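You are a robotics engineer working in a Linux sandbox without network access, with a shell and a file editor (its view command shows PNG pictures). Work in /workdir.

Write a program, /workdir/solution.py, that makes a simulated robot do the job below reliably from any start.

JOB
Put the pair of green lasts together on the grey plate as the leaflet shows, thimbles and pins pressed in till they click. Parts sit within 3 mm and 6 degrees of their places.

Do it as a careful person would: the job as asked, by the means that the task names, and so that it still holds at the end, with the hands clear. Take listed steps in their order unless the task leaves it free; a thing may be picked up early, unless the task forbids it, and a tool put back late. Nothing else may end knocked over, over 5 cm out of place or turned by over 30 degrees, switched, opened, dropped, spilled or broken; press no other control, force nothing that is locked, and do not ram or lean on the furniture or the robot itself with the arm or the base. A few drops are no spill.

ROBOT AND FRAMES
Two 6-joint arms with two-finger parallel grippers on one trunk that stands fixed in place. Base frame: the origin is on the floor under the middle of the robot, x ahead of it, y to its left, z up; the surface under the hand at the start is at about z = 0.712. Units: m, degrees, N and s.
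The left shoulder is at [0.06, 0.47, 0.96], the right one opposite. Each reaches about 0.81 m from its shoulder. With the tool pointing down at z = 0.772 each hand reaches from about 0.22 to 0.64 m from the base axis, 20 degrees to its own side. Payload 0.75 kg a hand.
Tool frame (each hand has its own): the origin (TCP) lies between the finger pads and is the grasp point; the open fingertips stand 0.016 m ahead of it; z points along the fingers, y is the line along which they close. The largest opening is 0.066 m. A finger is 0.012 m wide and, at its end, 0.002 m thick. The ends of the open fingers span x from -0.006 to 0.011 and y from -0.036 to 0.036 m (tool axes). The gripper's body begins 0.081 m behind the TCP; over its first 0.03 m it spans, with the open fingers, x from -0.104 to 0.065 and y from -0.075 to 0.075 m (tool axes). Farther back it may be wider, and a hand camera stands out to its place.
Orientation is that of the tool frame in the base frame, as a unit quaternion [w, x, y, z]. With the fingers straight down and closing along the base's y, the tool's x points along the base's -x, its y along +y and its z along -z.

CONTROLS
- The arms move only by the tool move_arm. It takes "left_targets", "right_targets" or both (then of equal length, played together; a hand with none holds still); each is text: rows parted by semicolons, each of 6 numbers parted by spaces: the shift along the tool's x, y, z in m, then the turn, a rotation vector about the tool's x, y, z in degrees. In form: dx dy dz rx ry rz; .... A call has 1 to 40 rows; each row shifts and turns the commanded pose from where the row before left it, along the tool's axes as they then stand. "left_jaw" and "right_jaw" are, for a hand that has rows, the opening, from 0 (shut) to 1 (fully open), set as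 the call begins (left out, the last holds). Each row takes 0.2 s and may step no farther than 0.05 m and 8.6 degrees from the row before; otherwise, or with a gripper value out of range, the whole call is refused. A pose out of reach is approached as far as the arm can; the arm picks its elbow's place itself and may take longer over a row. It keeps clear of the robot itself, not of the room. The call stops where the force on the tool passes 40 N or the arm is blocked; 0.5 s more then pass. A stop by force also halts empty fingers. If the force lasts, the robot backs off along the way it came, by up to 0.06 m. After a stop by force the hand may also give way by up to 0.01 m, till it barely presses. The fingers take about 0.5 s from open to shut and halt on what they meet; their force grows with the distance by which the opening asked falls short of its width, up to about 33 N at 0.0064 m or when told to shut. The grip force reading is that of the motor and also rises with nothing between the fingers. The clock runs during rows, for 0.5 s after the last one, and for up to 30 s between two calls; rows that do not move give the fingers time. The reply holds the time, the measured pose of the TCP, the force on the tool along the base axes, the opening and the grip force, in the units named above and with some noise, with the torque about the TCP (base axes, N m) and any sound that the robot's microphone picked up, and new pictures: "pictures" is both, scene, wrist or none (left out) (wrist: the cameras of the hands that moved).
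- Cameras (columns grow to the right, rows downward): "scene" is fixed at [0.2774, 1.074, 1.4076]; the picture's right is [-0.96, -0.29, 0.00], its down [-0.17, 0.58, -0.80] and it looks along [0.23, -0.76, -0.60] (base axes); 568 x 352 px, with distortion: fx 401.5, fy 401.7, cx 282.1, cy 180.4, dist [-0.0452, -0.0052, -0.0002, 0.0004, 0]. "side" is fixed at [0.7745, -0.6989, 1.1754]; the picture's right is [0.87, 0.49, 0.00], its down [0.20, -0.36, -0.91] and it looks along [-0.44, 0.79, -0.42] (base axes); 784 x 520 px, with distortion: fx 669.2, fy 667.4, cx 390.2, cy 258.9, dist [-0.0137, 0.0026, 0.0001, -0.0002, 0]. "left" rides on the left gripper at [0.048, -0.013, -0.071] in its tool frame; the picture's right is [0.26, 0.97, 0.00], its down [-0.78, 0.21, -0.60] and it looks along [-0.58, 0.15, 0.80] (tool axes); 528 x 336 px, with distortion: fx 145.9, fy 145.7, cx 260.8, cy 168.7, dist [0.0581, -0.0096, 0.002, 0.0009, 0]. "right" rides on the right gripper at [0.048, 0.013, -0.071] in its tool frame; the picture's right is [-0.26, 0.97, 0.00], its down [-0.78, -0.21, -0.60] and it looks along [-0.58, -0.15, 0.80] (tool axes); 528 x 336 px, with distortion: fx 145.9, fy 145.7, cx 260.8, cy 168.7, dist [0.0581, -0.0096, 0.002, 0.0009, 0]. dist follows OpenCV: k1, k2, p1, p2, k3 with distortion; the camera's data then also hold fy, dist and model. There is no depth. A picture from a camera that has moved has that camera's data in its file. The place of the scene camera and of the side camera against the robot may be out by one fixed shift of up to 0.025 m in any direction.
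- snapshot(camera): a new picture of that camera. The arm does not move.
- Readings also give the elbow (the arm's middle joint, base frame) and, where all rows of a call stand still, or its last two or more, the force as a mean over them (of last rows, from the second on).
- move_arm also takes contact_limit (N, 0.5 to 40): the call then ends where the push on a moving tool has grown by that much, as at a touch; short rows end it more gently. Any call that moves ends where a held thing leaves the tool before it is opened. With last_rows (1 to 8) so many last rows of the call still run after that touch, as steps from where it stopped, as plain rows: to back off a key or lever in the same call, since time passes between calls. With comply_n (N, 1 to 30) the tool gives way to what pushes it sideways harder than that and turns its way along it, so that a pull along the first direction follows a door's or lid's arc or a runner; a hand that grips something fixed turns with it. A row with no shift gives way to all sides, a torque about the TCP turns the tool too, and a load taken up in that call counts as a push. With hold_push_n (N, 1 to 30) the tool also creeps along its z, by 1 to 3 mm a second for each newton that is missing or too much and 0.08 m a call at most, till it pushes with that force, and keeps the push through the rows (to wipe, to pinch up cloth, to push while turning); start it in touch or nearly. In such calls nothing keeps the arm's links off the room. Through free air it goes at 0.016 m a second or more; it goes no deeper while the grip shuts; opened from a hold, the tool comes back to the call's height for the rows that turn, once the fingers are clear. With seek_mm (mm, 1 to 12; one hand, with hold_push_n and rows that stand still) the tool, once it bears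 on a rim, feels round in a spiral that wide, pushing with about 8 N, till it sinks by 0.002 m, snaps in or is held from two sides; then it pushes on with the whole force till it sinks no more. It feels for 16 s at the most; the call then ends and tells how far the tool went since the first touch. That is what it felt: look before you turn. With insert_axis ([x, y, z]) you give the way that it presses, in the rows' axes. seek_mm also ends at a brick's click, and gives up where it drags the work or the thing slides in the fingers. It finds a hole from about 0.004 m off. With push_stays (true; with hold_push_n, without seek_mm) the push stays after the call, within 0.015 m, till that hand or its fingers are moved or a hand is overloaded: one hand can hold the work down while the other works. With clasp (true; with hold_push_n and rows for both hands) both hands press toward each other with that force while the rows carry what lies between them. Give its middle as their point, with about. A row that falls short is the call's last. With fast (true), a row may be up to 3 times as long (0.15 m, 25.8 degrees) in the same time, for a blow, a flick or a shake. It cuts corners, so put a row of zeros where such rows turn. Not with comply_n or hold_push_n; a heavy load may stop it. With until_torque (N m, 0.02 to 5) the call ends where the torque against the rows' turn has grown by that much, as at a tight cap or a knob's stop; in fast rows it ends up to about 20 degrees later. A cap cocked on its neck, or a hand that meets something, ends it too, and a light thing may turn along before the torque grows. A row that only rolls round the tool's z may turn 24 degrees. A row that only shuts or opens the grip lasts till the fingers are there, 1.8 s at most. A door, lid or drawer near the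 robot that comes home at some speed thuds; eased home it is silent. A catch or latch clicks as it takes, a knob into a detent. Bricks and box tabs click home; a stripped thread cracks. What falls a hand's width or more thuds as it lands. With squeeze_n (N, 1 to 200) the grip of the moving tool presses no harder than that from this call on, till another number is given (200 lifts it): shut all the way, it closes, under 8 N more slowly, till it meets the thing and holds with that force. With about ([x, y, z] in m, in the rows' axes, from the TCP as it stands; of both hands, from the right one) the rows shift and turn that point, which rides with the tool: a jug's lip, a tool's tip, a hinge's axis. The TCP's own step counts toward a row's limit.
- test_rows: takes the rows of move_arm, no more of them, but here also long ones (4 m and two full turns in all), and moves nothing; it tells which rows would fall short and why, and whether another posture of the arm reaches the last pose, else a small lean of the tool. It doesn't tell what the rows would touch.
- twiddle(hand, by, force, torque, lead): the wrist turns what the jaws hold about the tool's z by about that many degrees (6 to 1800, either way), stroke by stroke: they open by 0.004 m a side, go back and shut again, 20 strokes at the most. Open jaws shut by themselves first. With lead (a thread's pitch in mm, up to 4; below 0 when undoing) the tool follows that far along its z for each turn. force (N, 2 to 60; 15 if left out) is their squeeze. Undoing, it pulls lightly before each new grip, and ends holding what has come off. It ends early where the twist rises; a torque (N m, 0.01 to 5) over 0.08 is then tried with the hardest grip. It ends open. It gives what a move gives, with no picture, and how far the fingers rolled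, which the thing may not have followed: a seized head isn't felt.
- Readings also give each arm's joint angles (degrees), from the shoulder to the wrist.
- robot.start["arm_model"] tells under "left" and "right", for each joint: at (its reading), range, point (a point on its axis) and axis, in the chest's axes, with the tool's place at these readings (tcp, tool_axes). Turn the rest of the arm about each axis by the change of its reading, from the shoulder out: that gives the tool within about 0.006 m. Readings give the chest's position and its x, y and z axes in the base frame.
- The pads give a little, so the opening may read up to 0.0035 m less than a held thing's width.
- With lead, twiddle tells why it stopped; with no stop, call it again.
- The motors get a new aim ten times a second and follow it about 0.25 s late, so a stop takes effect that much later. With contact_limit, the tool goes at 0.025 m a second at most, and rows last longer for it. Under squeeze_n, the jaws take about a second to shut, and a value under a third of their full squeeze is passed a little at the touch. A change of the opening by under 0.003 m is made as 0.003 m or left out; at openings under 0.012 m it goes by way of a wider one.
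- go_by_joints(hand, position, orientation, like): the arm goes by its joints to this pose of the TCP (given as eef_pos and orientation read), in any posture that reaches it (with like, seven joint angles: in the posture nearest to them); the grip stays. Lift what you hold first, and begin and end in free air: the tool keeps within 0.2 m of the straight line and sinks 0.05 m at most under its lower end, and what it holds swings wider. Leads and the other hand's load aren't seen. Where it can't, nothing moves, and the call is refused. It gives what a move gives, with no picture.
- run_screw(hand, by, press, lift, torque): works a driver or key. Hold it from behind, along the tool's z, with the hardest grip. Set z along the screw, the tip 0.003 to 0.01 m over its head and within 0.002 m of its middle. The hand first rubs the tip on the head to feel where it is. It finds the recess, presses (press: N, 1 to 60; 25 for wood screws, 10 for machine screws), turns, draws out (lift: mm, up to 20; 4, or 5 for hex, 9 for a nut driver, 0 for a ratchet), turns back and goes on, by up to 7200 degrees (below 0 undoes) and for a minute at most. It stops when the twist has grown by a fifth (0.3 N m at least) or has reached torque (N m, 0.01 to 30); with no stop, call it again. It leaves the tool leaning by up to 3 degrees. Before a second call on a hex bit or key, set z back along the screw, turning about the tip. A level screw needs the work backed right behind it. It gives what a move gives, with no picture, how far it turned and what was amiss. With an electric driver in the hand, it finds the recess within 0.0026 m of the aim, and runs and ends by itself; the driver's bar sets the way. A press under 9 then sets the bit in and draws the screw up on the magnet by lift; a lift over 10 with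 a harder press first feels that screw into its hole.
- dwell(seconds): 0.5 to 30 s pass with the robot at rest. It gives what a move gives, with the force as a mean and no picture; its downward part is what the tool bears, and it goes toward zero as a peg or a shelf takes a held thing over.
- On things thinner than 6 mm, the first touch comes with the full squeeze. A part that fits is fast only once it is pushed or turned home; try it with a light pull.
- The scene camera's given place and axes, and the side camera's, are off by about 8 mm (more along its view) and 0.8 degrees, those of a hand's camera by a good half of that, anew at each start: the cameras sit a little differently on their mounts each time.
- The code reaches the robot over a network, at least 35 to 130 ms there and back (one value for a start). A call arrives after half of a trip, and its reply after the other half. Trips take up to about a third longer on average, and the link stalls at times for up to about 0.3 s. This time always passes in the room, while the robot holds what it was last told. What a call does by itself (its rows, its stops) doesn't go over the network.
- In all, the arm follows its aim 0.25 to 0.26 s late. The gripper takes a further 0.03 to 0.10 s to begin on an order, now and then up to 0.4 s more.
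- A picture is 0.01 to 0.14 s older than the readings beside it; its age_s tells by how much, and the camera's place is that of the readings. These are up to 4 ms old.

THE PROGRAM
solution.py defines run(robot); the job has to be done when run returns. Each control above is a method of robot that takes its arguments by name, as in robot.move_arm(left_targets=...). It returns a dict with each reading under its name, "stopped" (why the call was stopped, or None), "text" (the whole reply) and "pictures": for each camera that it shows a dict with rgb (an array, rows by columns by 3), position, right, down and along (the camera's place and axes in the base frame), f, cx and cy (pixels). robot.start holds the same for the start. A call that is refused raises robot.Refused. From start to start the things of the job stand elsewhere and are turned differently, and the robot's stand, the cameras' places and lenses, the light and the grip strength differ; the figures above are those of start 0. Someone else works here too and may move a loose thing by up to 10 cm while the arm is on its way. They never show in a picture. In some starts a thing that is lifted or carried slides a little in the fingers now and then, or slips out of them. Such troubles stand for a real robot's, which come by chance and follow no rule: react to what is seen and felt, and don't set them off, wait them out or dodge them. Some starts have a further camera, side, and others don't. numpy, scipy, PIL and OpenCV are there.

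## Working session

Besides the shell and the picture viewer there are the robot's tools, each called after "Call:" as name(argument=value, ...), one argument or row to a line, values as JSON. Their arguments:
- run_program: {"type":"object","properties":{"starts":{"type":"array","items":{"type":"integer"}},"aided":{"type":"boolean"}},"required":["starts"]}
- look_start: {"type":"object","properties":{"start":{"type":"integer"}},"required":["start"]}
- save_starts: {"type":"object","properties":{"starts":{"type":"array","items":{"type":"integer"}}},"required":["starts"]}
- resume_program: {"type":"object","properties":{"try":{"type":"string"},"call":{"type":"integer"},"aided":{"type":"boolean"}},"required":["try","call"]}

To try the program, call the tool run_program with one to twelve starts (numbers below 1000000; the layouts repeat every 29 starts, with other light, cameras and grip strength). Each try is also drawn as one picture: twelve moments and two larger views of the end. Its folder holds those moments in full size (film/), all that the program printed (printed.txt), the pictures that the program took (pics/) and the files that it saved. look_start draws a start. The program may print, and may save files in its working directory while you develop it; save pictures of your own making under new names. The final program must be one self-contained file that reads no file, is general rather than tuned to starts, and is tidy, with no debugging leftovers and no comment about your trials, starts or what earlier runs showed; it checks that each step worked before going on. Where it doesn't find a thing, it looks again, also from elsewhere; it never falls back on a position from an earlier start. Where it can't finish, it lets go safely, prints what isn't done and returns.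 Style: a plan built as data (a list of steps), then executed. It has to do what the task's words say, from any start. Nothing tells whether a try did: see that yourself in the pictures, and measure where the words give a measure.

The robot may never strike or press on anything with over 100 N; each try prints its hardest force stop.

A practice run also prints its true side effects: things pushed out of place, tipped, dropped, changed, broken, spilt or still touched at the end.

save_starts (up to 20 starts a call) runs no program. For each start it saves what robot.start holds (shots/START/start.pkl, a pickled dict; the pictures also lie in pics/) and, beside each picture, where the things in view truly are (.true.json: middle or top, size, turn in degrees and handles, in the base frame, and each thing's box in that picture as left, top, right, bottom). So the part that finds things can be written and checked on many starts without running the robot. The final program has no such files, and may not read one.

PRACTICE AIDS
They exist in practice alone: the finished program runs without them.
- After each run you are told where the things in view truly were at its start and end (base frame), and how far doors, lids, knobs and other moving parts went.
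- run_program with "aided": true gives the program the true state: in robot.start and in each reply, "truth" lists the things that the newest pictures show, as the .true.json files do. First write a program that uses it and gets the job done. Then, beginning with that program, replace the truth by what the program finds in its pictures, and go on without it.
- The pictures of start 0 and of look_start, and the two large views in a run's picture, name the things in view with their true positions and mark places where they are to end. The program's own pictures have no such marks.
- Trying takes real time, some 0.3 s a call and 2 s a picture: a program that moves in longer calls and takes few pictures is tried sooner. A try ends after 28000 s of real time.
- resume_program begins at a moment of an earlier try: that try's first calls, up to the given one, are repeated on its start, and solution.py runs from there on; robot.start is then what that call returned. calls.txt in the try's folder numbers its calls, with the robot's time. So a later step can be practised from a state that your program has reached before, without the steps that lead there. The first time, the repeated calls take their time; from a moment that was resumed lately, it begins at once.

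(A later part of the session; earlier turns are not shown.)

Call:
run_program(
  starts=[248,249,250,251,252,253,254,255,256,257,258,259],
)

```text
start 248: the program ran to its end; ended at 1656 s after 839 calls; force stops 0; side effects: none; picture: runs/054_start248/film.png
truly, at the start (base frame, m): heel plate middle [0.5, 0.238, 0.718], turned -6.0 degrees; left last body middle [0.366, 0.111, 0.744], turned -2.0 degrees; left instep block middle [0.311, 0.196, 0.727], turned 77.0 degrees; heel plate middle [0.298, -0.184, 0.718], turned -63.0 degrees; right last body middle [0.417, -0.183, 0.744], turned -4.0 degrees; right instep block middle [0.354, -0.262, 0.727], turned 0.0 degrees; pair tie middle [0.348, 0.27, 0.734], turned 2.0 degrees; steel thimble middle [0.486, -0.42, 0.719], turned -103.0 degrees; brass pin middle [0.387, -0.326, 0.745], turned -88.0 degrees; steel thimble middle [0.466, -0.378, 0.719], turned -122.0 degrees; brass pin middle [0.431, -0.325, 0.745], turned -88.0 degrees; pin rack middle [0.409, -0.325, 0.723], turned -88.0 degrees; pairing plate middle [0.404, -0.03, 0.727], turned -90.0 degrees; tie rest middle [0.348, 0.27, 0.723], turned 2.0 degrees; right shoe last middle [0.635, 0.131, 0.749], turned 3.0 degrees; heel strap middle [0.306, 0.354, 0.765], turned to 0.0 degrees (shut 0.0, open 150.0)
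truly, at the end (base frame, m): heel plate middle [0.353, 0.012, 0.728], turned 1.0 degrees; left last body middle [0.404, 0.011, 0.756], turned 0.0 degrees; left instep block middle [0.413, 0.013, 0.771], turned -1.0 degrees; heel plate middle [0.353, -0.073, 0.728], turned -1.0 degrees; right last body middle [0.403, -0.073, 0.756], turned -1.0 degrees; right instep block middle [0.412, -0.074, 0.771], turned -1.0 degrees; pair tie middle [0.363, -0.031, 0.788], turned 89.0 degrees; steel thimble middle [0.362, -0.073, 0.774], turned -98.0 degrees; brass pin middle [0.393, -0.074, 0.772], turned 61.0 degrees; steel thimble middle [0.363, 0.012, 0.774], turned -71.0 degrees; brass pin middle [0.394, 0.012, 0.772], turned 85.0 degrees; heel strap middle [0.306, 0.354, 0.765], turned to 0.0 degrees (shut 0.0, open 150.0); heel strap middle [0.306, 0.435, 0.765], turned to 0.0 degrees (shut 0.0, open 150.0); right shoe last middle [0.357, 0.353, 0.748], turned -2.0 degrees; left shoe last middle [0.357, 0.434, 0.748], turned 0.0 degrees; right lasted sandal middle [0.357, 0.351, 0.747], turned -2.0 degrees
truly, parts that move: heel strap turns from 0 (shut) to 150 (open) degrees: 0 at the start, 0 to 0 on the way, 0 at the end; heel strap turns from 0 (shut) to 150 (open) degrees: 0 at the start, 0 to 0 on the way, 0 at the end; heel strap turns from 0 (shut) to 150 (open) degrees: 0 at the start, 0 to 0 on the way, 0 at the end
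Both lasts are put together and tied.

start 249: the program ran to its end; ended at 1788 s after 990 calls; force stops 0; side effects: none; picture: runs/054_start249/film.png
truly, at the start (base frame, m): heel plate middle [0.346, 0.215, 0.718], turned -91.0 degrees; left last body middle [0.483, 0.233, 0.743], turned 160.0 degrees; left instep block middle [0.348, 0.334, 0.727], turned 1.0 degrees; heel plate middle [0.379, -0.19, 0.718], turned -74.0 degrees; right last body middle [0.396, -0.084, 0.743], turned -179.0 degrees; right instep block middle [0.387, -0.325, 0.727], turned -89.0 degrees; pair tie middle [0.455, 0.354, 0.734], turned 17.0 degrees; steel thimble middle [0.515, -0.136, 0.719], turned 156.0 degrees; brass pin middle [0.416, -0.251, 0.745], turned -93.0 degrees; steel thimble middle [0.524, -0.066, 0.719], turned -155.0 degrees; brass pin middle [0.46, -0.254, 0.745], turned -93.0 degrees; pin rack middle [0.438, -0.253, 0.723], turned -93.0 degrees; pairing plate middle [0.454, 0.07, 0.727], turned -90.0 degrees; right insole middle [0.68, -0.18, 0.72], turned 0.0 degrees; sandal upper middle [0.69, -0.02, 0.723], its own corners [[0.638, -0.107, 0.719], [0.765, -0.069, 0.719], [0.765, 0.029, 0.719], [0.623, 0.067, 0.719]], 100% lying open; tie rest middle [0.455, 0.354, 0.723], turned 17.0 degrees
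truly, at the end (base frame, m): heel plate middle [0.403, 0.113, 0.728], turned 0.0 degrees; left last body middle [0.453, 0.111, 0.756], turned -2.0 degrees; left instep block middle [0.463, 0.111, 0.771], turned -2.0 degrees; heel plate middle [0.403, 0.027, 0.728], turned 0.0 degrees; right last body middle [0.453, 0.028, 0.756], turned 0.0 degrees; right instep block middle [0.462, 0.027, 0.771], turned 0.0 degrees; pair tie middle [0.413, 0.069, 0.788], turned -90.0 degrees; steel thimble middle [0.412, 0.027, 0.774], turned -74.0 degrees; brass pin middle [0.444, 0.112, 0.772], turned 16.0 degrees; steel thimble middle [0.413, 0.113, 0.774], turned -136.0 degrees; brass pin middle [0.444, 0.027, 0.772], turned -171.0 degrees; heel strap middle [0.356, 0.454, 0.765], turned to 0.0 degrees (shut 0.0, open 150.0); right shoe last middle [0.407, 0.453, 0.748], turned -2.0 degrees; heel strap middle [0.356, 0.535, 0.765], turned to 0.0 degrees (shut 0.0, open 150.0); right lasted sandal middle [0.407, 0.451, 0.747], turned -2.0 degrees; tie rest middle [0.456, 0.355, 0.723], turned 17.0 degrees
truly, parts that move: heel strap turns from 0 (shut) to 150 (open) degrees: 0 at the start, 0 to 0 on the way, 0 at the end; heel strap turns from 0 (shut) to 150 (open) degrees: 0 at the start, 0 to 0 on the way, 0 at the end; heel strap turns from 0 (shut) to 150 (open) degrees: 0 at the start, 0 to 0 on the way, 0 at the end; heel strap turns from 0 (shut) to 150 (open) degrees: 0 at the start, 0 to 0 on the way, 0 at the end
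Both lasts are put together and tied.

start 250: the program ran to its end; ended at 1839 s after 942 calls; force stops 0; side effects: none; picture: runs/054_start250/film.png
truly, at the start (base frame, m): heel plate middle [0.51, 0.161, 0.718], turned 27.0 degrees; left last body middle [0.465, 0.08, 0.744], turned -1.0 degrees; left instep block middle [0.423, 0.161, 0.727], turned 5.0 degrees; heel plate middle [0.546, -0.319, 0.718], turned 34.0 degrees; right last body middle [0.475, -0.225, 0.744], turned 2.0 degrees; right instep block middle [0.424, -0.31, 0.727], turned 22.0 degrees; pair tie middle [0.488, 0.224, 0.734], turned 4.0 degrees; steel thimble middle [0.34, -0.358, 0.719], turned -91.0 degrees; brass pin middle [0.432, -0.375, 0.745], turned -90.0 degrees; steel thimble middle [0.573, -0.449, 0.719], turned 180.0 degrees; brass pin middle [0.476, -0.375, 0.745], turned -90.0 degrees; heel strap middle [0.356, 0.304, 0.765], turned to 0.0 degrees (shut 0.0, open 150.0); pin rack middle [0.454, -0.375, 0.723], turned -90.0 degrees; right shoe last middle [0.407, 0.303, 0.748], turned -2.0 degrees; tie rest middle [0.488, 0.224, 0.723], turned 4.0 degrees; pairing plate middle [0.454, -0.08, 0.727], turned -90.0 degrees
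truly, at the end (base frame, m): heel plate middle [0.403, -0.037, 0.728], turned 0.0 degrees; left last body middle [0.453, -0.038, 0.756], turned 0.0 degrees; left instep block middle [0.462, -0.037, 0.771], turned 1.0 degrees; heel plate middle [0.403, -0.123, 0.728], turned 0.0 degrees; right last body middle [0.453, -0.122, 0.756], turned 0.0 degrees; right instep block middle [0.462, -0.124, 0.771], turned -1.0 degrees; pair tie middle [0.413, -0.081, 0.788], turned -90.0 degrees; steel thimble middle [0.412, -0.123, 0.774], turned -79.0 degrees; brass pin middle [0.444, -0.038, 0.772], turned -170.0 degrees; steel thimble middle [0.413, -0.038, 0.774], turned -97.0 degrees; brass pin middle [0.443, -0.123, 0.772], turned 172.0 degrees; heel strap middle [0.356, 0.385, 0.765], turned to 0.0 degrees (shut 0.0, open 150.0); heel strap middle [0.356, 0.304, 0.765], turned to 0.0 degrees (shut 0.0, open 150.0); heel strap middle [0.349, 0.49, 0.765], turned to 0.0 degrees (shut 0.0, open 150.0); left shoe last middle [0.407, 0.384, 0.748], turned 0.0 degrees; right shoe last middle [0.407, 0.303, 0.748], turned -2.0 degrees
truly, parts that move: heel strap turns from 0 (shut) to 150 (open) degrees: 0 at the start, 0 to 0 on the way, 0 at the end; heel strap turns from 0 (shut) to 150 (open) degrees: 0 at the start, 0 to 0 on the way, 0 at the end; heel strap turns from 0 (shut) to 150 (open) degrees: 0 at the start, 0 to 0 on the way, 0 at the end; heel strap turns from 0 (shut) to 150 (open) degrees: 0 at the start, 0 to 0 on the way, 0 at the end
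Both lasts are put together and tied.

start 251: the program ran to its end; ended at 2122 s after 1211 calls; force stops 0; side effects: none; picture: runs/054_start251/film.png
truly, at the start (base frame, m): heel plate middle [0.372, 0.283, 0.718], turned -16.0 degrees; left last body middle [0.259, 0.213, 0.743], turned 180.0 degrees; left instep block middle [0.266, 0.294, 0.727], turned 4.0 degrees; heel plate middle [0.213, -0.294, 0.718], turned -66.0 degrees; right last body middle [0.323, -0.075, 0.744], turned -2.0 degrees; right instep block middle [0.212, -0.161, 0.727], turned 17.0 degrees; pair tie middle [0.271, 0.381, 0.734], turned 1.0 degrees; steel thimble middle [0.349, -0.323, 0.719], turned 113.0 degrees; brass pin middle [0.282, -0.225, 0.745], turned -90.0 degrees; steel thimble middle [0.378, -0.27, 0.719], turned -158.0 degrees; brass pin middle [0.326, -0.225, 0.745], turned -90.0 degrees; pairing plate middle [0.304, 0.07, 0.727], turned -90.0 degrees; right shoe last middle [0.536, 0.231, 0.749], turned 3.0 degrees; pin rack middle [0.304, -0.225, 0.723], turned -90.0 degrees; left shoe last middle [0.54, 0.139, 0.749], turned -3.0 degrees; sandal upper middle [0.54, -0.02, 0.723], its own corners [[0.488, -0.107, 0.719], [0.615, -0.069, 0.719], [0.615, 0.029, 0.719], [0.473, 0.067, 0.719]], 100% lying open
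truly, at the end (base frame, m): heel plate middle [0.253, 0.113, 0.728], turned -1.0 degrees; left last body middle [0.303, 0.11, 0.756], turned -2.0 degrees; left instep block middle [0.312, 0.111, 0.771], turned -1.0 degrees; heel plate middle [0.253, 0.027, 0.728], turned 0.0 degrees; right last body middle [0.303, 0.027, 0.756], turned 0.0 degrees; right instep block middle [0.312, 0.026, 0.771], turned 0.0 degrees; pair tie middle [0.262, 0.069, 0.788], turned -90.0 degrees; steel thimble middle [0.263, 0.026, 0.774], turned -72.0 degrees; brass pin middle [0.294, 0.111, 0.772], turned 175.0 degrees; steel thimble middle [0.263, 0.112, 0.774], turned -64.0 degrees; brass pin middle [0.294, 0.026, 0.772], turned 57.0 degrees; heel strap middle [0.206, 0.454, 0.765], turned to 0.0 degrees (shut 0.0, open 150.0); right shoe last middle [0.257, 0.453, 0.748], turned -2.0 degrees; tie rest middle [0.272, 0.381, 0.723], turned 1.0 degrees; right lasted sandal middle [0.257, 0.451, 0.747], turned -2.0 degrees; heel strap middle [0.206, 0.535, 0.765], turned to 0.0 degrees (shut 0.0, open 150.0)
truly, parts that move: heel strap turns from 0 (shut) to 150 (open) degrees: 0 at the start, 0 to 0 on the way, 0 at the end; heel strap turns from 0 (shut) to 150 (open) degrees: 0 at the start, 0 to 0 on the way, 0 at the end; heel strap turns from 0 (shut) to 150 (open) degrees: 0 at the start, 0 to 0 on the way, 0 at the end
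Both lasts are put together and tied.

start 252: the program ran to its end; ended at 1875 s after 917 calls; force stops 0; side effects: none; picture: runs/054_start252/film.png
truly, at the start (base frame, m): heel plate middle [0.363, 0.25, 0.718], turned -24.0 degrees; left last body middle [0.452, 0.163, 0.744], turned 2.0 degrees; left instep block middle [0.468, 0.25, 0.727], turned -172.0 degrees; heel plate middle [0.398, -0.366, 0.718], turned 73.0 degrees; right last body middle [0.439, -0.123, 0.744], turned 4.0 degrees; right instep block middle [0.447, -0.203, 0.727], turned -7.0 degrees; pair tie middle [0.466, 0.322, 0.734], turned 7.0 degrees; steel thimble middle [0.323, -0.127, 0.719], turned -150.0 degrees; brass pin middle [0.437, -0.269, 0.745], turned -92.0 degrees; steel thimble middle [0.553, -0.107, 0.719], turned 80.0 degrees; brass pin middle [0.48, -0.271, 0.745], turned -92.0 degrees; tie rest middle [0.466, 0.322, 0.723], turned 7.0 degrees; heel strap middle [0.356, 0.404, 0.765], turned to 0.0 degrees (shut 0.0, open 150.0); pairing plate middle [0.454, 0.02, 0.727], turned -90.0 degrees; right shoe last middle [0.407, 0.403, 0.748], turned -2.0 degrees; pin rack middle [0.459, -0.27, 0.723], turned -92.0 degrees
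truly, at the end (base frame, m): heel plate middle [0.403, 0.062, 0.728], turned 0.0 degrees; left last body middle [0.454, 0.062, 0.756], turned 0.0 degrees; left instep block middle [0.463, 0.062, 0.771], turned 0.0 degrees; heel plate middle [0.403, -0.024, 0.728], turned 1.0 degrees; right last body middle [0.453, -0.023, 0.756], turned 0.0 degrees; right instep block middle [0.463, -0.024, 0.771], turned -1.0 degrees; pair tie middle [0.413, 0.019, 0.788], turned 90.0 degrees; steel thimble middle [0.413, -0.024, 0.774], turned 166.0 degrees; brass pin middle [0.444, 0.062, 0.772], turned 56.0 degrees; steel thimble middle [0.413, 0.062, 0.774], turned -59.0 degrees; brass pin middle [0.444, -0.024, 0.772], turned 27.0 degrees; heel strap middle [0.356, 0.404, 0.765], turned to 0.0 degrees (shut 0.0, open 150.0); heel strap middle [0.356, 0.485, 0.765], turned to 0.0 degrees (shut 0.0, open 150.0); right shoe last middle [0.407, 0.403, 0.748], turned -2.0 degrees; right lasted sandal middle [0.407, 0.401, 0.747], turned -2.0 degrees; left shoe last middle [0.407, 0.484, 0.748], turned 0.0 degrees
truly, parts that move: heel strap turns from 0 (shut) to 150 (open) degrees: 0 at the start, 0 to 0 on the way, 0 at the end; heel strap turns from 0 (shut) to 150 (open) degrees: 0 at the start, 0 to 0 on the way, 0 at the end; heel strap turns from 0 (shut) to 150 (open) degrees: 0 at the start, 0 to 0 on the way, 0 at the end
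Both lasts are put together and tied.

start 253: the program ran to its end; ended at 2066 s after 989 calls; force stops 0; side effects: none; picture: runs/054_start253/film.png
truly, at the start (base frame, m): heel plate middle [0.486, 0.253, 0.718], turned -92.0 degrees; left last body middle [0.401, 0.164, 0.743], turned 175.0 degrees; left instep block middle [0.292, 0.26, 0.727], turned 68.0 degrees; heel plate middle [0.31, -0.345, 0.718], turned -65.0 degrees; right last body middle [0.448, -0.164, 0.744], turned -35.0 degrees; right instep block middle [0.281, -0.201, 0.727], turned -88.0 degrees; pair tie middle [0.495, 0.319, 0.734], turned 6.0 degrees; steel thimble middle [0.303, -0.405, 0.719], turned -100.0 degrees; brass pin middle [0.397, -0.274, 0.745], turned -85.0 degrees; steel thimble middle [0.521, -0.342, 0.719], turned -83.0 degrees; brass pin middle [0.441, -0.271, 0.745], turned -85.0 degrees; pin rack middle [0.419, -0.273, 0.723], turned -85.0 degrees; pairing plate middle [0.404, 0.02, 0.727], turned -90.0 degrees; right insole middle [0.63, -0.23, 0.72], turned 0.0 degrees; sandal upper middle [0.64, -0.07, 0.723], its own corners [[0.588, -0.157, 0.719], [0.715, -0.119, 0.719], [0.715, -0.021, 0.719], [0.573, 0.017, 0.719]], 100% lying open; heel strap middle [0.306, 0.404, 0.765], turned to 0.0 degrees (shut 0.0, open 150.0)
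truly, at the end (base frame, m): heel plate middle [0.353, 0.062, 0.728], turned -1.0 degrees; left last body middle [0.403, 0.06, 0.756], turned -2.0 degrees; left instep block middle [0.413, 0.06, 0.771], turned -1.0 degrees; heel plate middle [0.353, -0.023, 0.728], turned -1.0 degrees; right last body middle [0.403, -0.024, 0.755], turned -1.0 degrees; right instep block middle [0.412, -0.025, 0.771], turned -1.0 degrees; pair tie middle [0.363, 0.018, 0.788], turned -90.0 degrees; steel thimble middle [0.363, -0.024, 0.774], turned -63.0 degrees; brass pin middle [0.394, -0.025, 0.772], turned 75.0 degrees; steel thimble middle [0.363, 0.062, 0.774], turned -47.0 degrees; brass pin middle [0.394, 0.061, 0.772], turned -170.0 degrees; heel strap middle [0.306, 0.404, 0.765], turned to 0.0 degrees (shut 0.0, open 150.0); heel strap middle [0.306, 0.485, 0.765], turned to 0.0 degrees (shut 0.0, open 150.0); right shoe last middle [0.357, 0.403, 0.748], turned -2.0 degrees; right lasted sandal middle [0.357, 0.401, 0.747], turned -2.0 degrees; left shoe last middle [0.357, 0.484, 0.748], turned 0.0 degrees
truly, parts that move: heel strap turns from 0 (shut) to 150 (open) degrees: 0 at the start, 0 to 0 on the way, 0 at the end; heel strap turns from 0 (shut) to 150 (open) degrees: 0 at the start, 0 to 0 on the way, 0 at the end; heel strap turns from 0 (shut) to 150 (open) degrees: 0 at the start, 0 to 0 on the way, 0 at the end
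To fit the right block: the fingers have missed the right block
Both lasts are put together and tied.

start 254: the program ran to its end; ended at 1910 s after 1051 calls; force stops 0; side effects: none; picture: runs/054_start254/film.png
truly, at the start (base frame, m): heel plate middle [0.446, 0.148, 0.718], turned 67.0 degrees; left last body middle [0.431, 0.067, 0.744], turned 3.0 degrees; left instep block middle [0.362, 0.158, 0.727], turned -1.0 degrees; heel plate middle [0.291, -0.272, 0.718], turned -81.0 degrees; right last body middle [0.426, -0.23, 0.744], turned 6.0 degrees; right instep block middle [0.406, -0.314, 0.727], turned 10.0 degrees; pair tie middle [0.395, 0.219, 0.734], turned -8.0 degrees; steel thimble middle [0.428, -0.43, 0.719], turned 134.0 degrees; brass pin middle [0.382, -0.375, 0.745], turned -90.0 degrees; steel thimble middle [0.324, -0.451, 0.719], turned 147.0 degrees; brass pin middle [0.426, -0.375, 0.745], turned -90.0 degrees; tie rest middle [0.395, 0.219, 0.723], turned -8.0 degrees; heel strap middle [0.306, 0.304, 0.765], turned to 0.0 degrees (shut 0.0, open 150.0); pairing plate middle [0.404, -0.08, 0.727], turned -90.0 degrees; right shoe last middle [0.357, 0.303, 0.748], turned -2.0 degrees; right lasted sandal middle [0.357, 0.301, 0.747], turned -2.0 degrees
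truly, at the end (base frame, m): heel plate middle [0.353, -0.037, 0.728], turned 1.0 degrees; left last body middle [0.403, -0.037, 0.755], turned 1.0 degrees; left instep block middle [0.412, -0.035, 0.771], turned 1.0 degrees; heel plate middle [0.353, -0.123, 0.728], turned 1.0 degrees; right last body middle [0.403, -0.121, 0.755], turned 1.0 degrees; right instep block middle [0.412, -0.122, 0.771], turned 0.0 degrees; pair tie middle [0.362, -0.08, 0.788], turned 90.0 degrees; steel thimble middle [0.362, -0.037, 0.774], turned -103.0 degrees; brass pin middle [0.393, -0.036, 0.772], turned 60.0 degrees; steel thimble middle [0.363, -0.123, 0.774], turned -22.0 degrees; brass pin middle [0.394, -0.122, 0.772], turned 88.0 degrees; heel strap middle [0.306, 0.385, 0.765], turned to 0.0 degrees (shut 0.0, open 150.0); heel strap middle [0.306, 0.304, 0.765], turned to 0.0 degrees (shut 0.0, open 150.0); heel strap middle [0.299, 0.491, 0.765], turned to 0.0 degrees (shut 0.0, open 150.0); left shoe last middle [0.357, 0.384, 0.748], turned 0.0 degrees; right shoe last middle [0.357, 0.303, 0.748], turned -2.0 degrees
truly, parts that move: heel strap turns from 0 (shut) to 150 (open) degrees: 0 at the start, 0 to 0 on the way, 0 at the end; heel strap turns from 0 (shut) to 150 (open) degrees: 0 at the start, 0 to 0 on the way, 0 at the end; heel strap turns from 0 (shut) to 150 (open) degrees: 0 at the start, 0 to 0 on the way, 0 at the end; heel strap turns from 0 (shut) to 150 (open) degrees: 0 at the start, 0 to 0 on the way, 0 at the end
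Both lasts are put together and tied.

start 255: the program ran to its end; ended at 1494 s after 714 calls; force stops 0; side effects: none; picture: runs/054_start255/film.png
truly, at the start (base frame, m): heel plate middle [0.292, 0.196, 0.718], turned 180.0 degrees; left last body middle [0.428, 0.215, 0.744], turned -1.0 degrees; left instep block middle [0.321, 0.297, 0.727], turned 166.0 degrees; heel plate middle [0.294, -0.07, 0.718], turned -59.0 degrees; right last body middle [0.434, -0.093, 0.744], turned 4.0 degrees; right instep block middle [0.492, -0.314, 0.727], turned 4.0 degrees; pair tie middle [0.362, 0.361, 0.734], turned 4.0 degrees; steel thimble middle [0.327, -0.157, 0.719], turned -149.0 degrees; brass pin middle [0.382, -0.215, 0.745], turned -100.0 degrees; steel thimble middle [0.497, -0.16, 0.719], turned -79.0 degrees; brass pin middle [0.425, -0.223, 0.745], turned -100.0 degrees; tie rest middle [0.362, 0.361, 0.723], turned 4.0 degrees; heel strap middle [0.306, 0.454, 0.765], turned to 0.0 degrees (shut 0.0, open 150.0); right shoe last middle [0.357, 0.453, 0.748], turned -2.0 degrees; right lasted sandal middle [0.357, 0.451, 0.747], turned -2.0 degrees; pin rack middle [0.403, -0.219, 0.723], turned -100.0 degrees
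truly, at the end (base frame, m): heel plate middle [0.353, 0.112, 0.728], turned 1.0 degrees; left last body middle [0.403, 0.111, 0.756], turned -1.0 degrees; left instep block middle [0.412, 0.111, 0.771], turned -1.0 degrees; heel plate middle [0.354, 0.027, 0.728], turned 0.0 degrees; right last body middle [0.404, 0.028, 0.756], turned 0.0 degrees; right instep block middle [0.521, -0.162, 0.731], turned -41.0 degrees; pair tie middle [0.362, 0.361, 0.734], turned 4.0 degrees; steel thimble middle [0.363, 0.112, 0.774], turned -173.0 degrees; brass pin middle [0.382, -0.215, 0.745], turned -100.0 degrees; steel thimble middle [0.364, 0.027, 0.774], turned -124.0 degrees; brass pin middle [0.425, -0.223, 0.745], turned -100.0 degrees; heel strap middle [0.306, 0.454, 0.765], turned to 0.0 degrees (shut 0.0, open 150.0); right shoe last middle [0.357, 0.453, 0.748], turned -2.0 degrees; tie rest middle [0.362, 0.361, 0.723], turned 4.0 degrees; heel strap middle [0.306, 0.535, 0.765], turned to 0.0 degrees (shut 0.0, open 150.0); right lasted sandal middle [0.357, 0.451, 0.747], turned -2.0 degrees
truly, parts that move: heel strap turns from 0 (shut) to 150 (open) degrees: 0 at the start, 0 to 0 on the way, 0 at the end; heel strap turns from 0 (shut) to 150 (open) degrees: 0 at the start, 0 to 0 on the way, 0 at the end; heel strap turns from 0 (shut) to 150 (open) degrees: 0 at the start, 0 to 0 on the way, 0 at the end
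To fit the right block: the right arm was stopped: stopped in row 19 (right hand): the held thing left the tool; the commanded pose is now the measured one
To fit the right block: the right block is not where it was
To fit the right block: the right block is not where it was
To fit the right block: the right block is not where it was
To fit the right block: the right block is not where it was
To fit the right block: the right block is not where it was
Not done: fit the right block
Not done: fit the left pin
Not done: press the left pin
Not done: fit the right pin
Not done: press the right pin
Not done: fit the tie

start 256: the program ran to its end; ended at 1882 s after 1042 calls; force stops 0; side effects: none; picture: runs/054_start256/film.png
truly, at the start (base frame, m): heel plate middle [0.367, 0.288, 0.718], turned 72.0 degrees; left last body middle [0.403, 0.218, 0.743], turned -179.0 degrees; left instep block middle [0.267, 0.249, 0.727], turned -171.0 degrees; heel plate middle [0.303, -0.307, 0.718], turned -63.0 degrees; right last body middle [0.295, -0.07, 0.743], turned -178.0 degrees; right instep block middle [0.449, -0.096, 0.727], turned -87.0 degrees; pair tie middle [0.322, 0.349, 0.734], turned 12.0 degrees; steel thimble middle [0.301, -0.14, 0.719], turned 133.0 degrees; brass pin middle [0.339, -0.224, 0.745], turned -95.0 degrees; steel thimble middle [0.471, 0.021, 0.719], turned -179.0 degrees; brass pin middle [0.382, -0.228, 0.745], turned -95.0 degrees; pairing plate middle [0.354, 0.07, 0.727], turned -90.0 degrees; tie rest middle [0.322, 0.349, 0.723], turned 12.0 degrees; pin rack middle [0.36, -0.226, 0.723], turned -95.0 degrees; right shoe last middle [0.586, 0.231, 0.749], turned 3.0 degrees; right shoe last middle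 [0.307, 0.453, 0.748], turned -2.0 degrees
truly, at the end (base frame, m): heel plate middle [0.303, 0.113, 0.728], turned -1.0 degrees; left last body middle [0.353, 0.111, 0.756], turned -1.0 degrees; left instep block middle [0.362, 0.112, 0.771], turned 0.0 degrees; heel plate middle [0.303, 0.027, 0.728], turned -1.0 degrees; right last body middle [0.354, 0.029, 0.756], turned 2.0 degrees; right instep block middle [0.362, 0.027, 0.771], turned 2.0 degrees; pair tie middle [0.313, 0.069, 0.788], turned -89.0 degrees; steel thimble middle [0.313, 0.026, 0.774], turned -105.0 degrees; brass pin middle [0.343, 0.112, 0.772], turned 165.0 degrees; steel thimble middle [0.312, 0.113, 0.774], turned 33.0 degrees; brass pin middle [0.344, 0.027, 0.772], turned 74.0 degrees; heel strap middle [0.256, 0.454, 0.765], turned to 0.0 degrees (shut 0.0, open 150.0); right shoe last middle [0.307, 0.453, 0.748], turned -2.0 degrees; tie rest middle [0.322, 0.349, 0.723], turned 12.0 degrees; heel strap middle [0.256, 0.535, 0.765], turned to 0.0 degrees (shut 0.0, open 150.0); right lasted sandal middle [0.307, 0.451, 0.747], turned -2.0 degrees
truly, parts that move: heel strap turns from 0 (shut) to 150 (open) degrees: 0 at the start, 0 to 0 on the way, 0 at the end; heel strap turns from 0 (shut) to 150 (open) degrees: 0 at the start, 0 to 0 on the way, 0 at the end; heel strap turns from 0 (shut) to 150 (open) degrees: 0 at the start, 0 to 0 on the way, 0 at the end
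To fit the left block: the left arm was stopped: stopped in row 5 (left hand): the held thing left the tool; the commanded pose is now the measured one
Both lasts are put together and tied.

start 257: the program ran to its end; ended at 5076 s after 1939 calls; force stops 0; side effects: none; picture: runs/054_start257/film.png
truly, at the start (base frame, m): heel plate middle [0.549, 0.304, 0.718], turned -92.0 degrees; left last body middle [0.488, 0.224, 0.744], turned -9.0 degrees; left instep block middle [0.345, 0.298, 0.727], turned 63.0 degrees; heel plate middle [0.336, -0.173, 0.718], turned 48.0 degrees; right last body middle [0.448, -0.075, 0.744], turned 7.0 degrees; right instep block middle [0.555, -0.301, 0.727], turned -2.0 degrees; pair tie middle [0.538, 0.36, 0.734], turned 3.0 degrees; steel thimble middle [0.328, -0.038, 0.719], turned -113.0 degrees; brass pin middle [0.454, -0.217, 0.745], turned -75.0 degrees; steel thimble middle [0.556, -0.113, 0.719], turned 146.0 degrees; brass pin middle [0.497, -0.205, 0.745], turned -75.0 degrees; pin rack middle [0.475, -0.211, 0.723], turned -75.0 degrees; pairing plate middle [0.454, 0.07, 0.727], turned -90.0 degrees; heel strap middle [0.356, 0.454, 0.765], turned to 0.0 degrees (shut 0.0, open 150.0); right insole middle [0.68, -0.18, 0.72], turned 0.0 degrees; sandal upper middle [0.69, -0.02, 0.723], its own corners [[0.638, -0.106, 0.719], [0.765, -0.069, 0.719], [0.765, 0.029, 0.719], [0.623, 0.067, 0.719]], 100% lying open
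truly, at the end (base frame, m): heel plate middle [0.405, 0.113, 0.728], turned 0.0 degrees; left last body middle [0.455, 0.112, 0.756], turned 1.0 degrees; left instep block middle [0.465, 0.113, 0.771], turned 2.0 degrees; heel plate middle [0.403, 0.026, 0.728], turned 0.0 degrees; right last body middle [0.465, -0.216, 0.744], turned -27.0 degrees; right instep block middle [0.473, -0.222, 0.759], turned -27.0 degrees; pair tie middle [0.538, 0.36, 0.734], turned 3.0 degrees; steel thimble middle [0.415, 0.112, 0.774], turned -160.0 degrees; brass pin middle [0.456, -0.213, 0.765], turned 114.0 degrees; steel thimble middle [0.428, -0.199, 0.762], turned -86.0 degrees; brass pin middle [0.446, 0.113, 0.772], turned -101.0 degrees; heel strap middle [0.356, 0.454, 0.765], turned to 0.0 degrees (shut 0.0, open 150.0); right shoe last middle [0.407, 0.453, 0.748], turned -2.0 degrees; heel strap middle [0.356, 0.535, 0.765], turned to 0.0 degrees (shut 0.0, open 150.0); right lasted sandal middle [0.407, 0.451, 0.747], turned -2.0 degrees; left shoe last middle [0.407, 0.534, 0.748], turned 0.0 degrees
truly, parts that move: heel strap turns from 0 (shut) to 150 (open) degrees: 0 at the start, 0 to 0 on the way, 0 at the end; heel strap turns from 0 (shut) to 150 (open) degrees: 0 at the start, 0 to 0 on the way, 0 at the end; heel strap turns from 0 (shut) to 150 (open) degrees: 0 at the start, 0 to 0 on the way, 0 at the end; heel strap turns from 0 (shut) to 150 (open) degrees: 0 at the start, 0 to 0 on the way, 0 at the end
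To tuck the left heel plate: the left arm was stopped: stopped in row 2 (left hand): the held thing left the tool; the commanded pose is now the measured one
To fit the left body: the left arm was stopped: stopped in row 13 (left hand): the held thing left the tool; the commanded pose is now the measured one
To fit the left body: the left arm was stopped: stopped in row 3 (left hand): the held thing left the tool; the commanded pose is now the measured one
To fit the right thimble: the right arm was stopped: stopped in row 36 (right hand): the held thing left the tool; the commanded pose is now the measured one
To fit the right thimble: the right thimble does not lie as it seemed to
To fit the right thimble: the right thimble is not where it was
To fit the right block: the right block has left the fingers
To fit the right pin: the right arm cannot reach a pose
While recovering: the right pin does not go in
To fit the right pin: the right pin is not in sight
To fit the right pin: the right pin is not in sight
To fit the right pin: there is no way to move the right pin
To fit the right pin: there is no way to move the right pin
To fit the right pin: there is no way to move the right pin
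To fit the right pin: there is no way to move the right pin
To fit the right pin: there is no way to move the right pin
Not done: fit the right pin
Not done: press the right pin
Not done: fit the tie

start 258: the program ran to its end; ended at 2132 s after 1088 calls; force stops 0; side effects: none; picture: runs/054_start258/film.png
truly, at the start (base frame, m): heel plate middle [0.603, 0.13, 0.718], turned 95.0 degrees; left last body middle [0.48, 0.066, 0.744], turned 5.0 degrees; left instep block middle [0.509, 0.153, 0.727], turned 15.0 degrees; heel plate middle [0.372, -0.157, 0.718], turned 46.0 degrees; right last body middle [0.48, -0.267, 0.744], turned -14.0 degrees; right instep block middle [0.568, -0.506, 0.727], turned -176.0 degrees; pair tie middle [0.529, 0.223, 0.734], turned -9.0 degrees; steel thimble middle [0.603, -0.251, 0.719], turned -131.0 degrees; brass pin middle [0.468, -0.361, 0.745], turned -98.0 degrees; steel thimble middle [0.497, -0.449, 0.719], turned -87.0 degrees; brass pin middle [0.511, -0.367, 0.745], turned -98.0 degrees; pin rack middle [0.489, -0.364, 0.723], turned -98.0 degrees; heel strap middle [0.406, 0.304, 0.765], turned to 0.0 degrees (shut 0.0, open 150.0); pairing plate middle [0.504, -0.08, 0.727], turned -90.0 degrees; right shoe last middle [0.457, 0.303, 0.748], turned -2.0 degrees; tie rest middle [0.529, 0.223, 0.723], turned -9.0 degrees
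truly, at the end (base frame, m): heel plate middle [0.453, -0.038, 0.728], turned 1.0 degrees; left last body middle [0.503, -0.039, 0.755], turned 0.0 degrees; left instep block middle [0.512, -0.038, 0.771], turned 0.0 degrees; heel plate middle [0.455, -0.124, 0.728], turned 0.0 degrees; right last body middle [0.506, -0.123, 0.756], turned 1.0 degrees; right instep block middle [0.515, -0.124, 0.771], turned 0.0 degrees; pair tie middle [0.465, -0.081, 0.788], turned -89.0 degrees; steel thimble middle [0.463, -0.038, 0.774], turned -75.0 degrees; brass pin middle [0.494, -0.038, 0.772], turned 36.0 degrees; steel thimble middle [0.465, -0.124, 0.774], turned -114.0 degrees; brass pin middle [0.496, -0.124, 0.773], turned -150.0 degrees; heel strap middle [0.406, 0.385, 0.765], turned to 0.0 degrees (shut 0.0, open 150.0); heel strap middle [0.406, 0.304, 0.765], turned to 0.0 degrees (shut 0.0, open 150.0); heel strap middle [0.399, 0.49, 0.765], turned to 0.0 degrees (shut 0.0, open 150.0); left shoe last middle [0.457, 0.384, 0.748], turned 0.0 degrees; right shoe last middle [0.457, 0.303, 0.748], turned -2.0 degrees
truly, parts that move: heel strap turns from 0 (shut) to 150 (open) degrees: 0 at the start, 0 to 0 on the way, 0 at the end; heel strap turns from 0 (shut) to 150 (open) degrees: 0 at the start, 0 to 0 on the way, 0 at the end; heel strap turns from 0 (shut) to 150 (open) degrees: 0 at the start, 0 to 0 on the way, 0 at the end; heel strap turns from 0 (shut) to 150 (open) degrees: 0 at the start, 0 to 0 on the way, 0 at the end
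Both lasts are put together and tied.

start 259: the program ran to its end; ended at 1780 s after 1002 calls; force stops 0; side effects: none; picture: runs/054_start259/film.png
truly, at the start (base frame, m): heel plate middle [0.427, 0.187, 0.718], turned -92.0 degrees; left last body middle [0.395, 0.113, 0.743], turned 4.0 degrees; left instep block middle [0.523, 0.175, 0.727], turned 37.0 degrees; heel plate middle [0.415, -0.411, 0.718], turned 166.0 degrees; right last body middle [0.435, -0.166, 0.744], turned 0.0 degrees; right instep block middle [0.464, -0.255, 0.727], turned -151.0 degrees; pair tie middle [0.515, 0.275, 0.734], turned -9.0 degrees; steel thimble middle [0.535, -0.188, 0.719], turned -174.0 degrees; brass pin middle [0.432, -0.325, 0.745], turned -90.0 degrees; steel thimble middle [0.33, -0.146, 0.719], turned 154.0 degrees; brass pin middle [0.476, -0.325, 0.745], turned -90.0 degrees; pin rack middle [0.454, -0.325, 0.723], turned -90.0 degrees; heel strap middle [0.356, 0.354, 0.765], turned to 0.0 degrees (shut 0.0, open 150.0); pairing plate middle [0.454, -0.03, 0.727], turned -90.0 degrees; right shoe last middle [0.407, 0.353, 0.748], turned -2.0 degrees; tie rest middle [0.515, 0.275, 0.723], turned -9.0 degrees
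truly, at the end (base frame, m): heel plate middle [0.403, 0.012, 0.728], turned 2.0 degrees; left last body middle [0.453, 0.012, 0.756], turned 0.0 degrees; left instep block middle [0.462, 0.013, 0.771], turned 0.0 degrees; heel plate middle [0.403, -0.073, 0.728], turned 0.0 degrees; right last body middle [0.453, -0.073, 0.756], turned -1.0 degrees; right instep block middle [0.462, -0.074, 0.771], turned -1.0 degrees; pair tie middle [0.413, -0.031, 0.788], turned 90.0 degrees; steel thimble middle [0.413, -0.073, 0.774], turned -104.0 degrees; brass pin middle [0.444, -0.073, 0.772], turned 60.0 degrees; steel thimble middle [0.413, 0.012, 0.774], turned -136.0 degrees; brass pin middle [0.444, 0.012, 0.772], turned -148.0 degrees; heel strap middle [0.356, 0.354, 0.765], turned to 0.0 degrees (shut 0.0, open 150.0); heel strap middle [0.356, 0.435, 0.765], turned to 0.0 degrees (shut 0.0, open 150.0); right shoe last middle [0.407, 0.353, 0.748], turned -2.0 degrees; left shoe last middle [0.407, 0.434, 0.748], turned 0.0 degrees; heel strap middle [0.349, 0.54, 0.765], turned to 0.0 degrees (shut 0.0, open 150.0)
truly, parts that move: heel strap turns from 0 (shut) to 150 (open) degrees: 0 at the start, 0 to 0 on the way, 0 at the end; heel strap turns from 0 (shut) to 150 (open) degrees: 0 at the start, 0 to 0 on the way, 0 at the end; heel strap turns from 0 (shut) to 150 (open) degrees: 0 at the start, 0 to 0 on the way, 0 at the end; heel strap turns from 0 (shut) to 150 (open) degrees: 0 at the start, 0 to 0 on the way, 0 at the end
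Both lasts are put together and tied.
```

```bash
cd /workdir; ls runs | tail -15; ls runs/054_start255 runs/054_start257; cat runs/054_start255/printed.txt; echo; cat runs/054_start257/printed.txt; wc src/*
```

```text
051_start247
052_start246
053_start246
054_start248
054_start249
054_start250
054_start251
054_start252
054_start253
054_start254
054_start255
054_start256
054_start257
054_start258
054_start259
runs/054_start255:
calls.txt
film
film.png
pics
printed.txt
solution.py

runs/054_start257:
calls.txt
film
film.png
pics
printed.txt
solution.py
To fit the right block: the right arm was stopped: stopped in row 19 (right hand): the held thing left the tool; the commanded pose is now the measured one
To fit the right block: the right block is not where it was
To fit the right block: the right block is not where it was
To fit the right block: the right block is not where it was
To fit the right block: the right block is not where it was
To fit the right block: the right block is not where it was
Not done: fit the right block
Not done: fit the left pin
Not done: press the left pin
Not done: fit the right pin
Not done: press the right pin
Not done: fit the tie

To tuck the left heel plate: the left arm was stopped: stopped in row 2 (left hand): the held thing left the tool; the commanded pose is now the measured one
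To fit the left body: the left arm was stopped: stopped in row 13 (left hand): the held thing left the tool; the commanded pose is now the measured one
To fit the left body: the left arm was stopped: stopped in row 3 (left hand): the held thing left the tool; the commanded pose is now the measured one
To fit the right thimble: the right arm was stopped: stopped in row 36 (right hand): the held thing left the tool; the commanded pose is now the measured one
To fit the right thimble: the right thimble does not lie as it seemed to
To fit the right thimble: the right thimble is not where it was
To fit the right block: the right block has left the fingers
To fit the right pin: the right arm cannot reach a pose
While recovering: the right pin does not go in
To fit the right pin: the right pin is not in sight
To fit the right pin: the right pin is not in sight
To fit the right pin: there is no way to move the right pin
To fit the right pin: there is no way to move the right pin
To fit the right pin: there is no way to move the right pin
To fit the right pin: there is no way to move the right pin
To fit the right pin: there is no way to move the right pin
Not done: fit the right pin
Not done: press the right pin
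Not done: fit the tie
    10     66    357 src/00_head.py
   167    735   5801 src/10_geom.py
    84    618   4193 src/20_models.py
   258   1814  14311 src/30_vision.py
    60    265   2441 src/35_belief.py
    97    663   4857 src/40_arm.py
   246   1501  12367 src/45_hand.py
   189   1048   8720 src/50_things.py
   211   1381  11816 src/60_bench.py
   243   1658  12881 src/65_survey.py
   230   1950  13883 src/70_plan.py
   367   1882  16251 src/80_work.py
    49    189   1711 src/90_run.py
  2211  13770 109589 total
```

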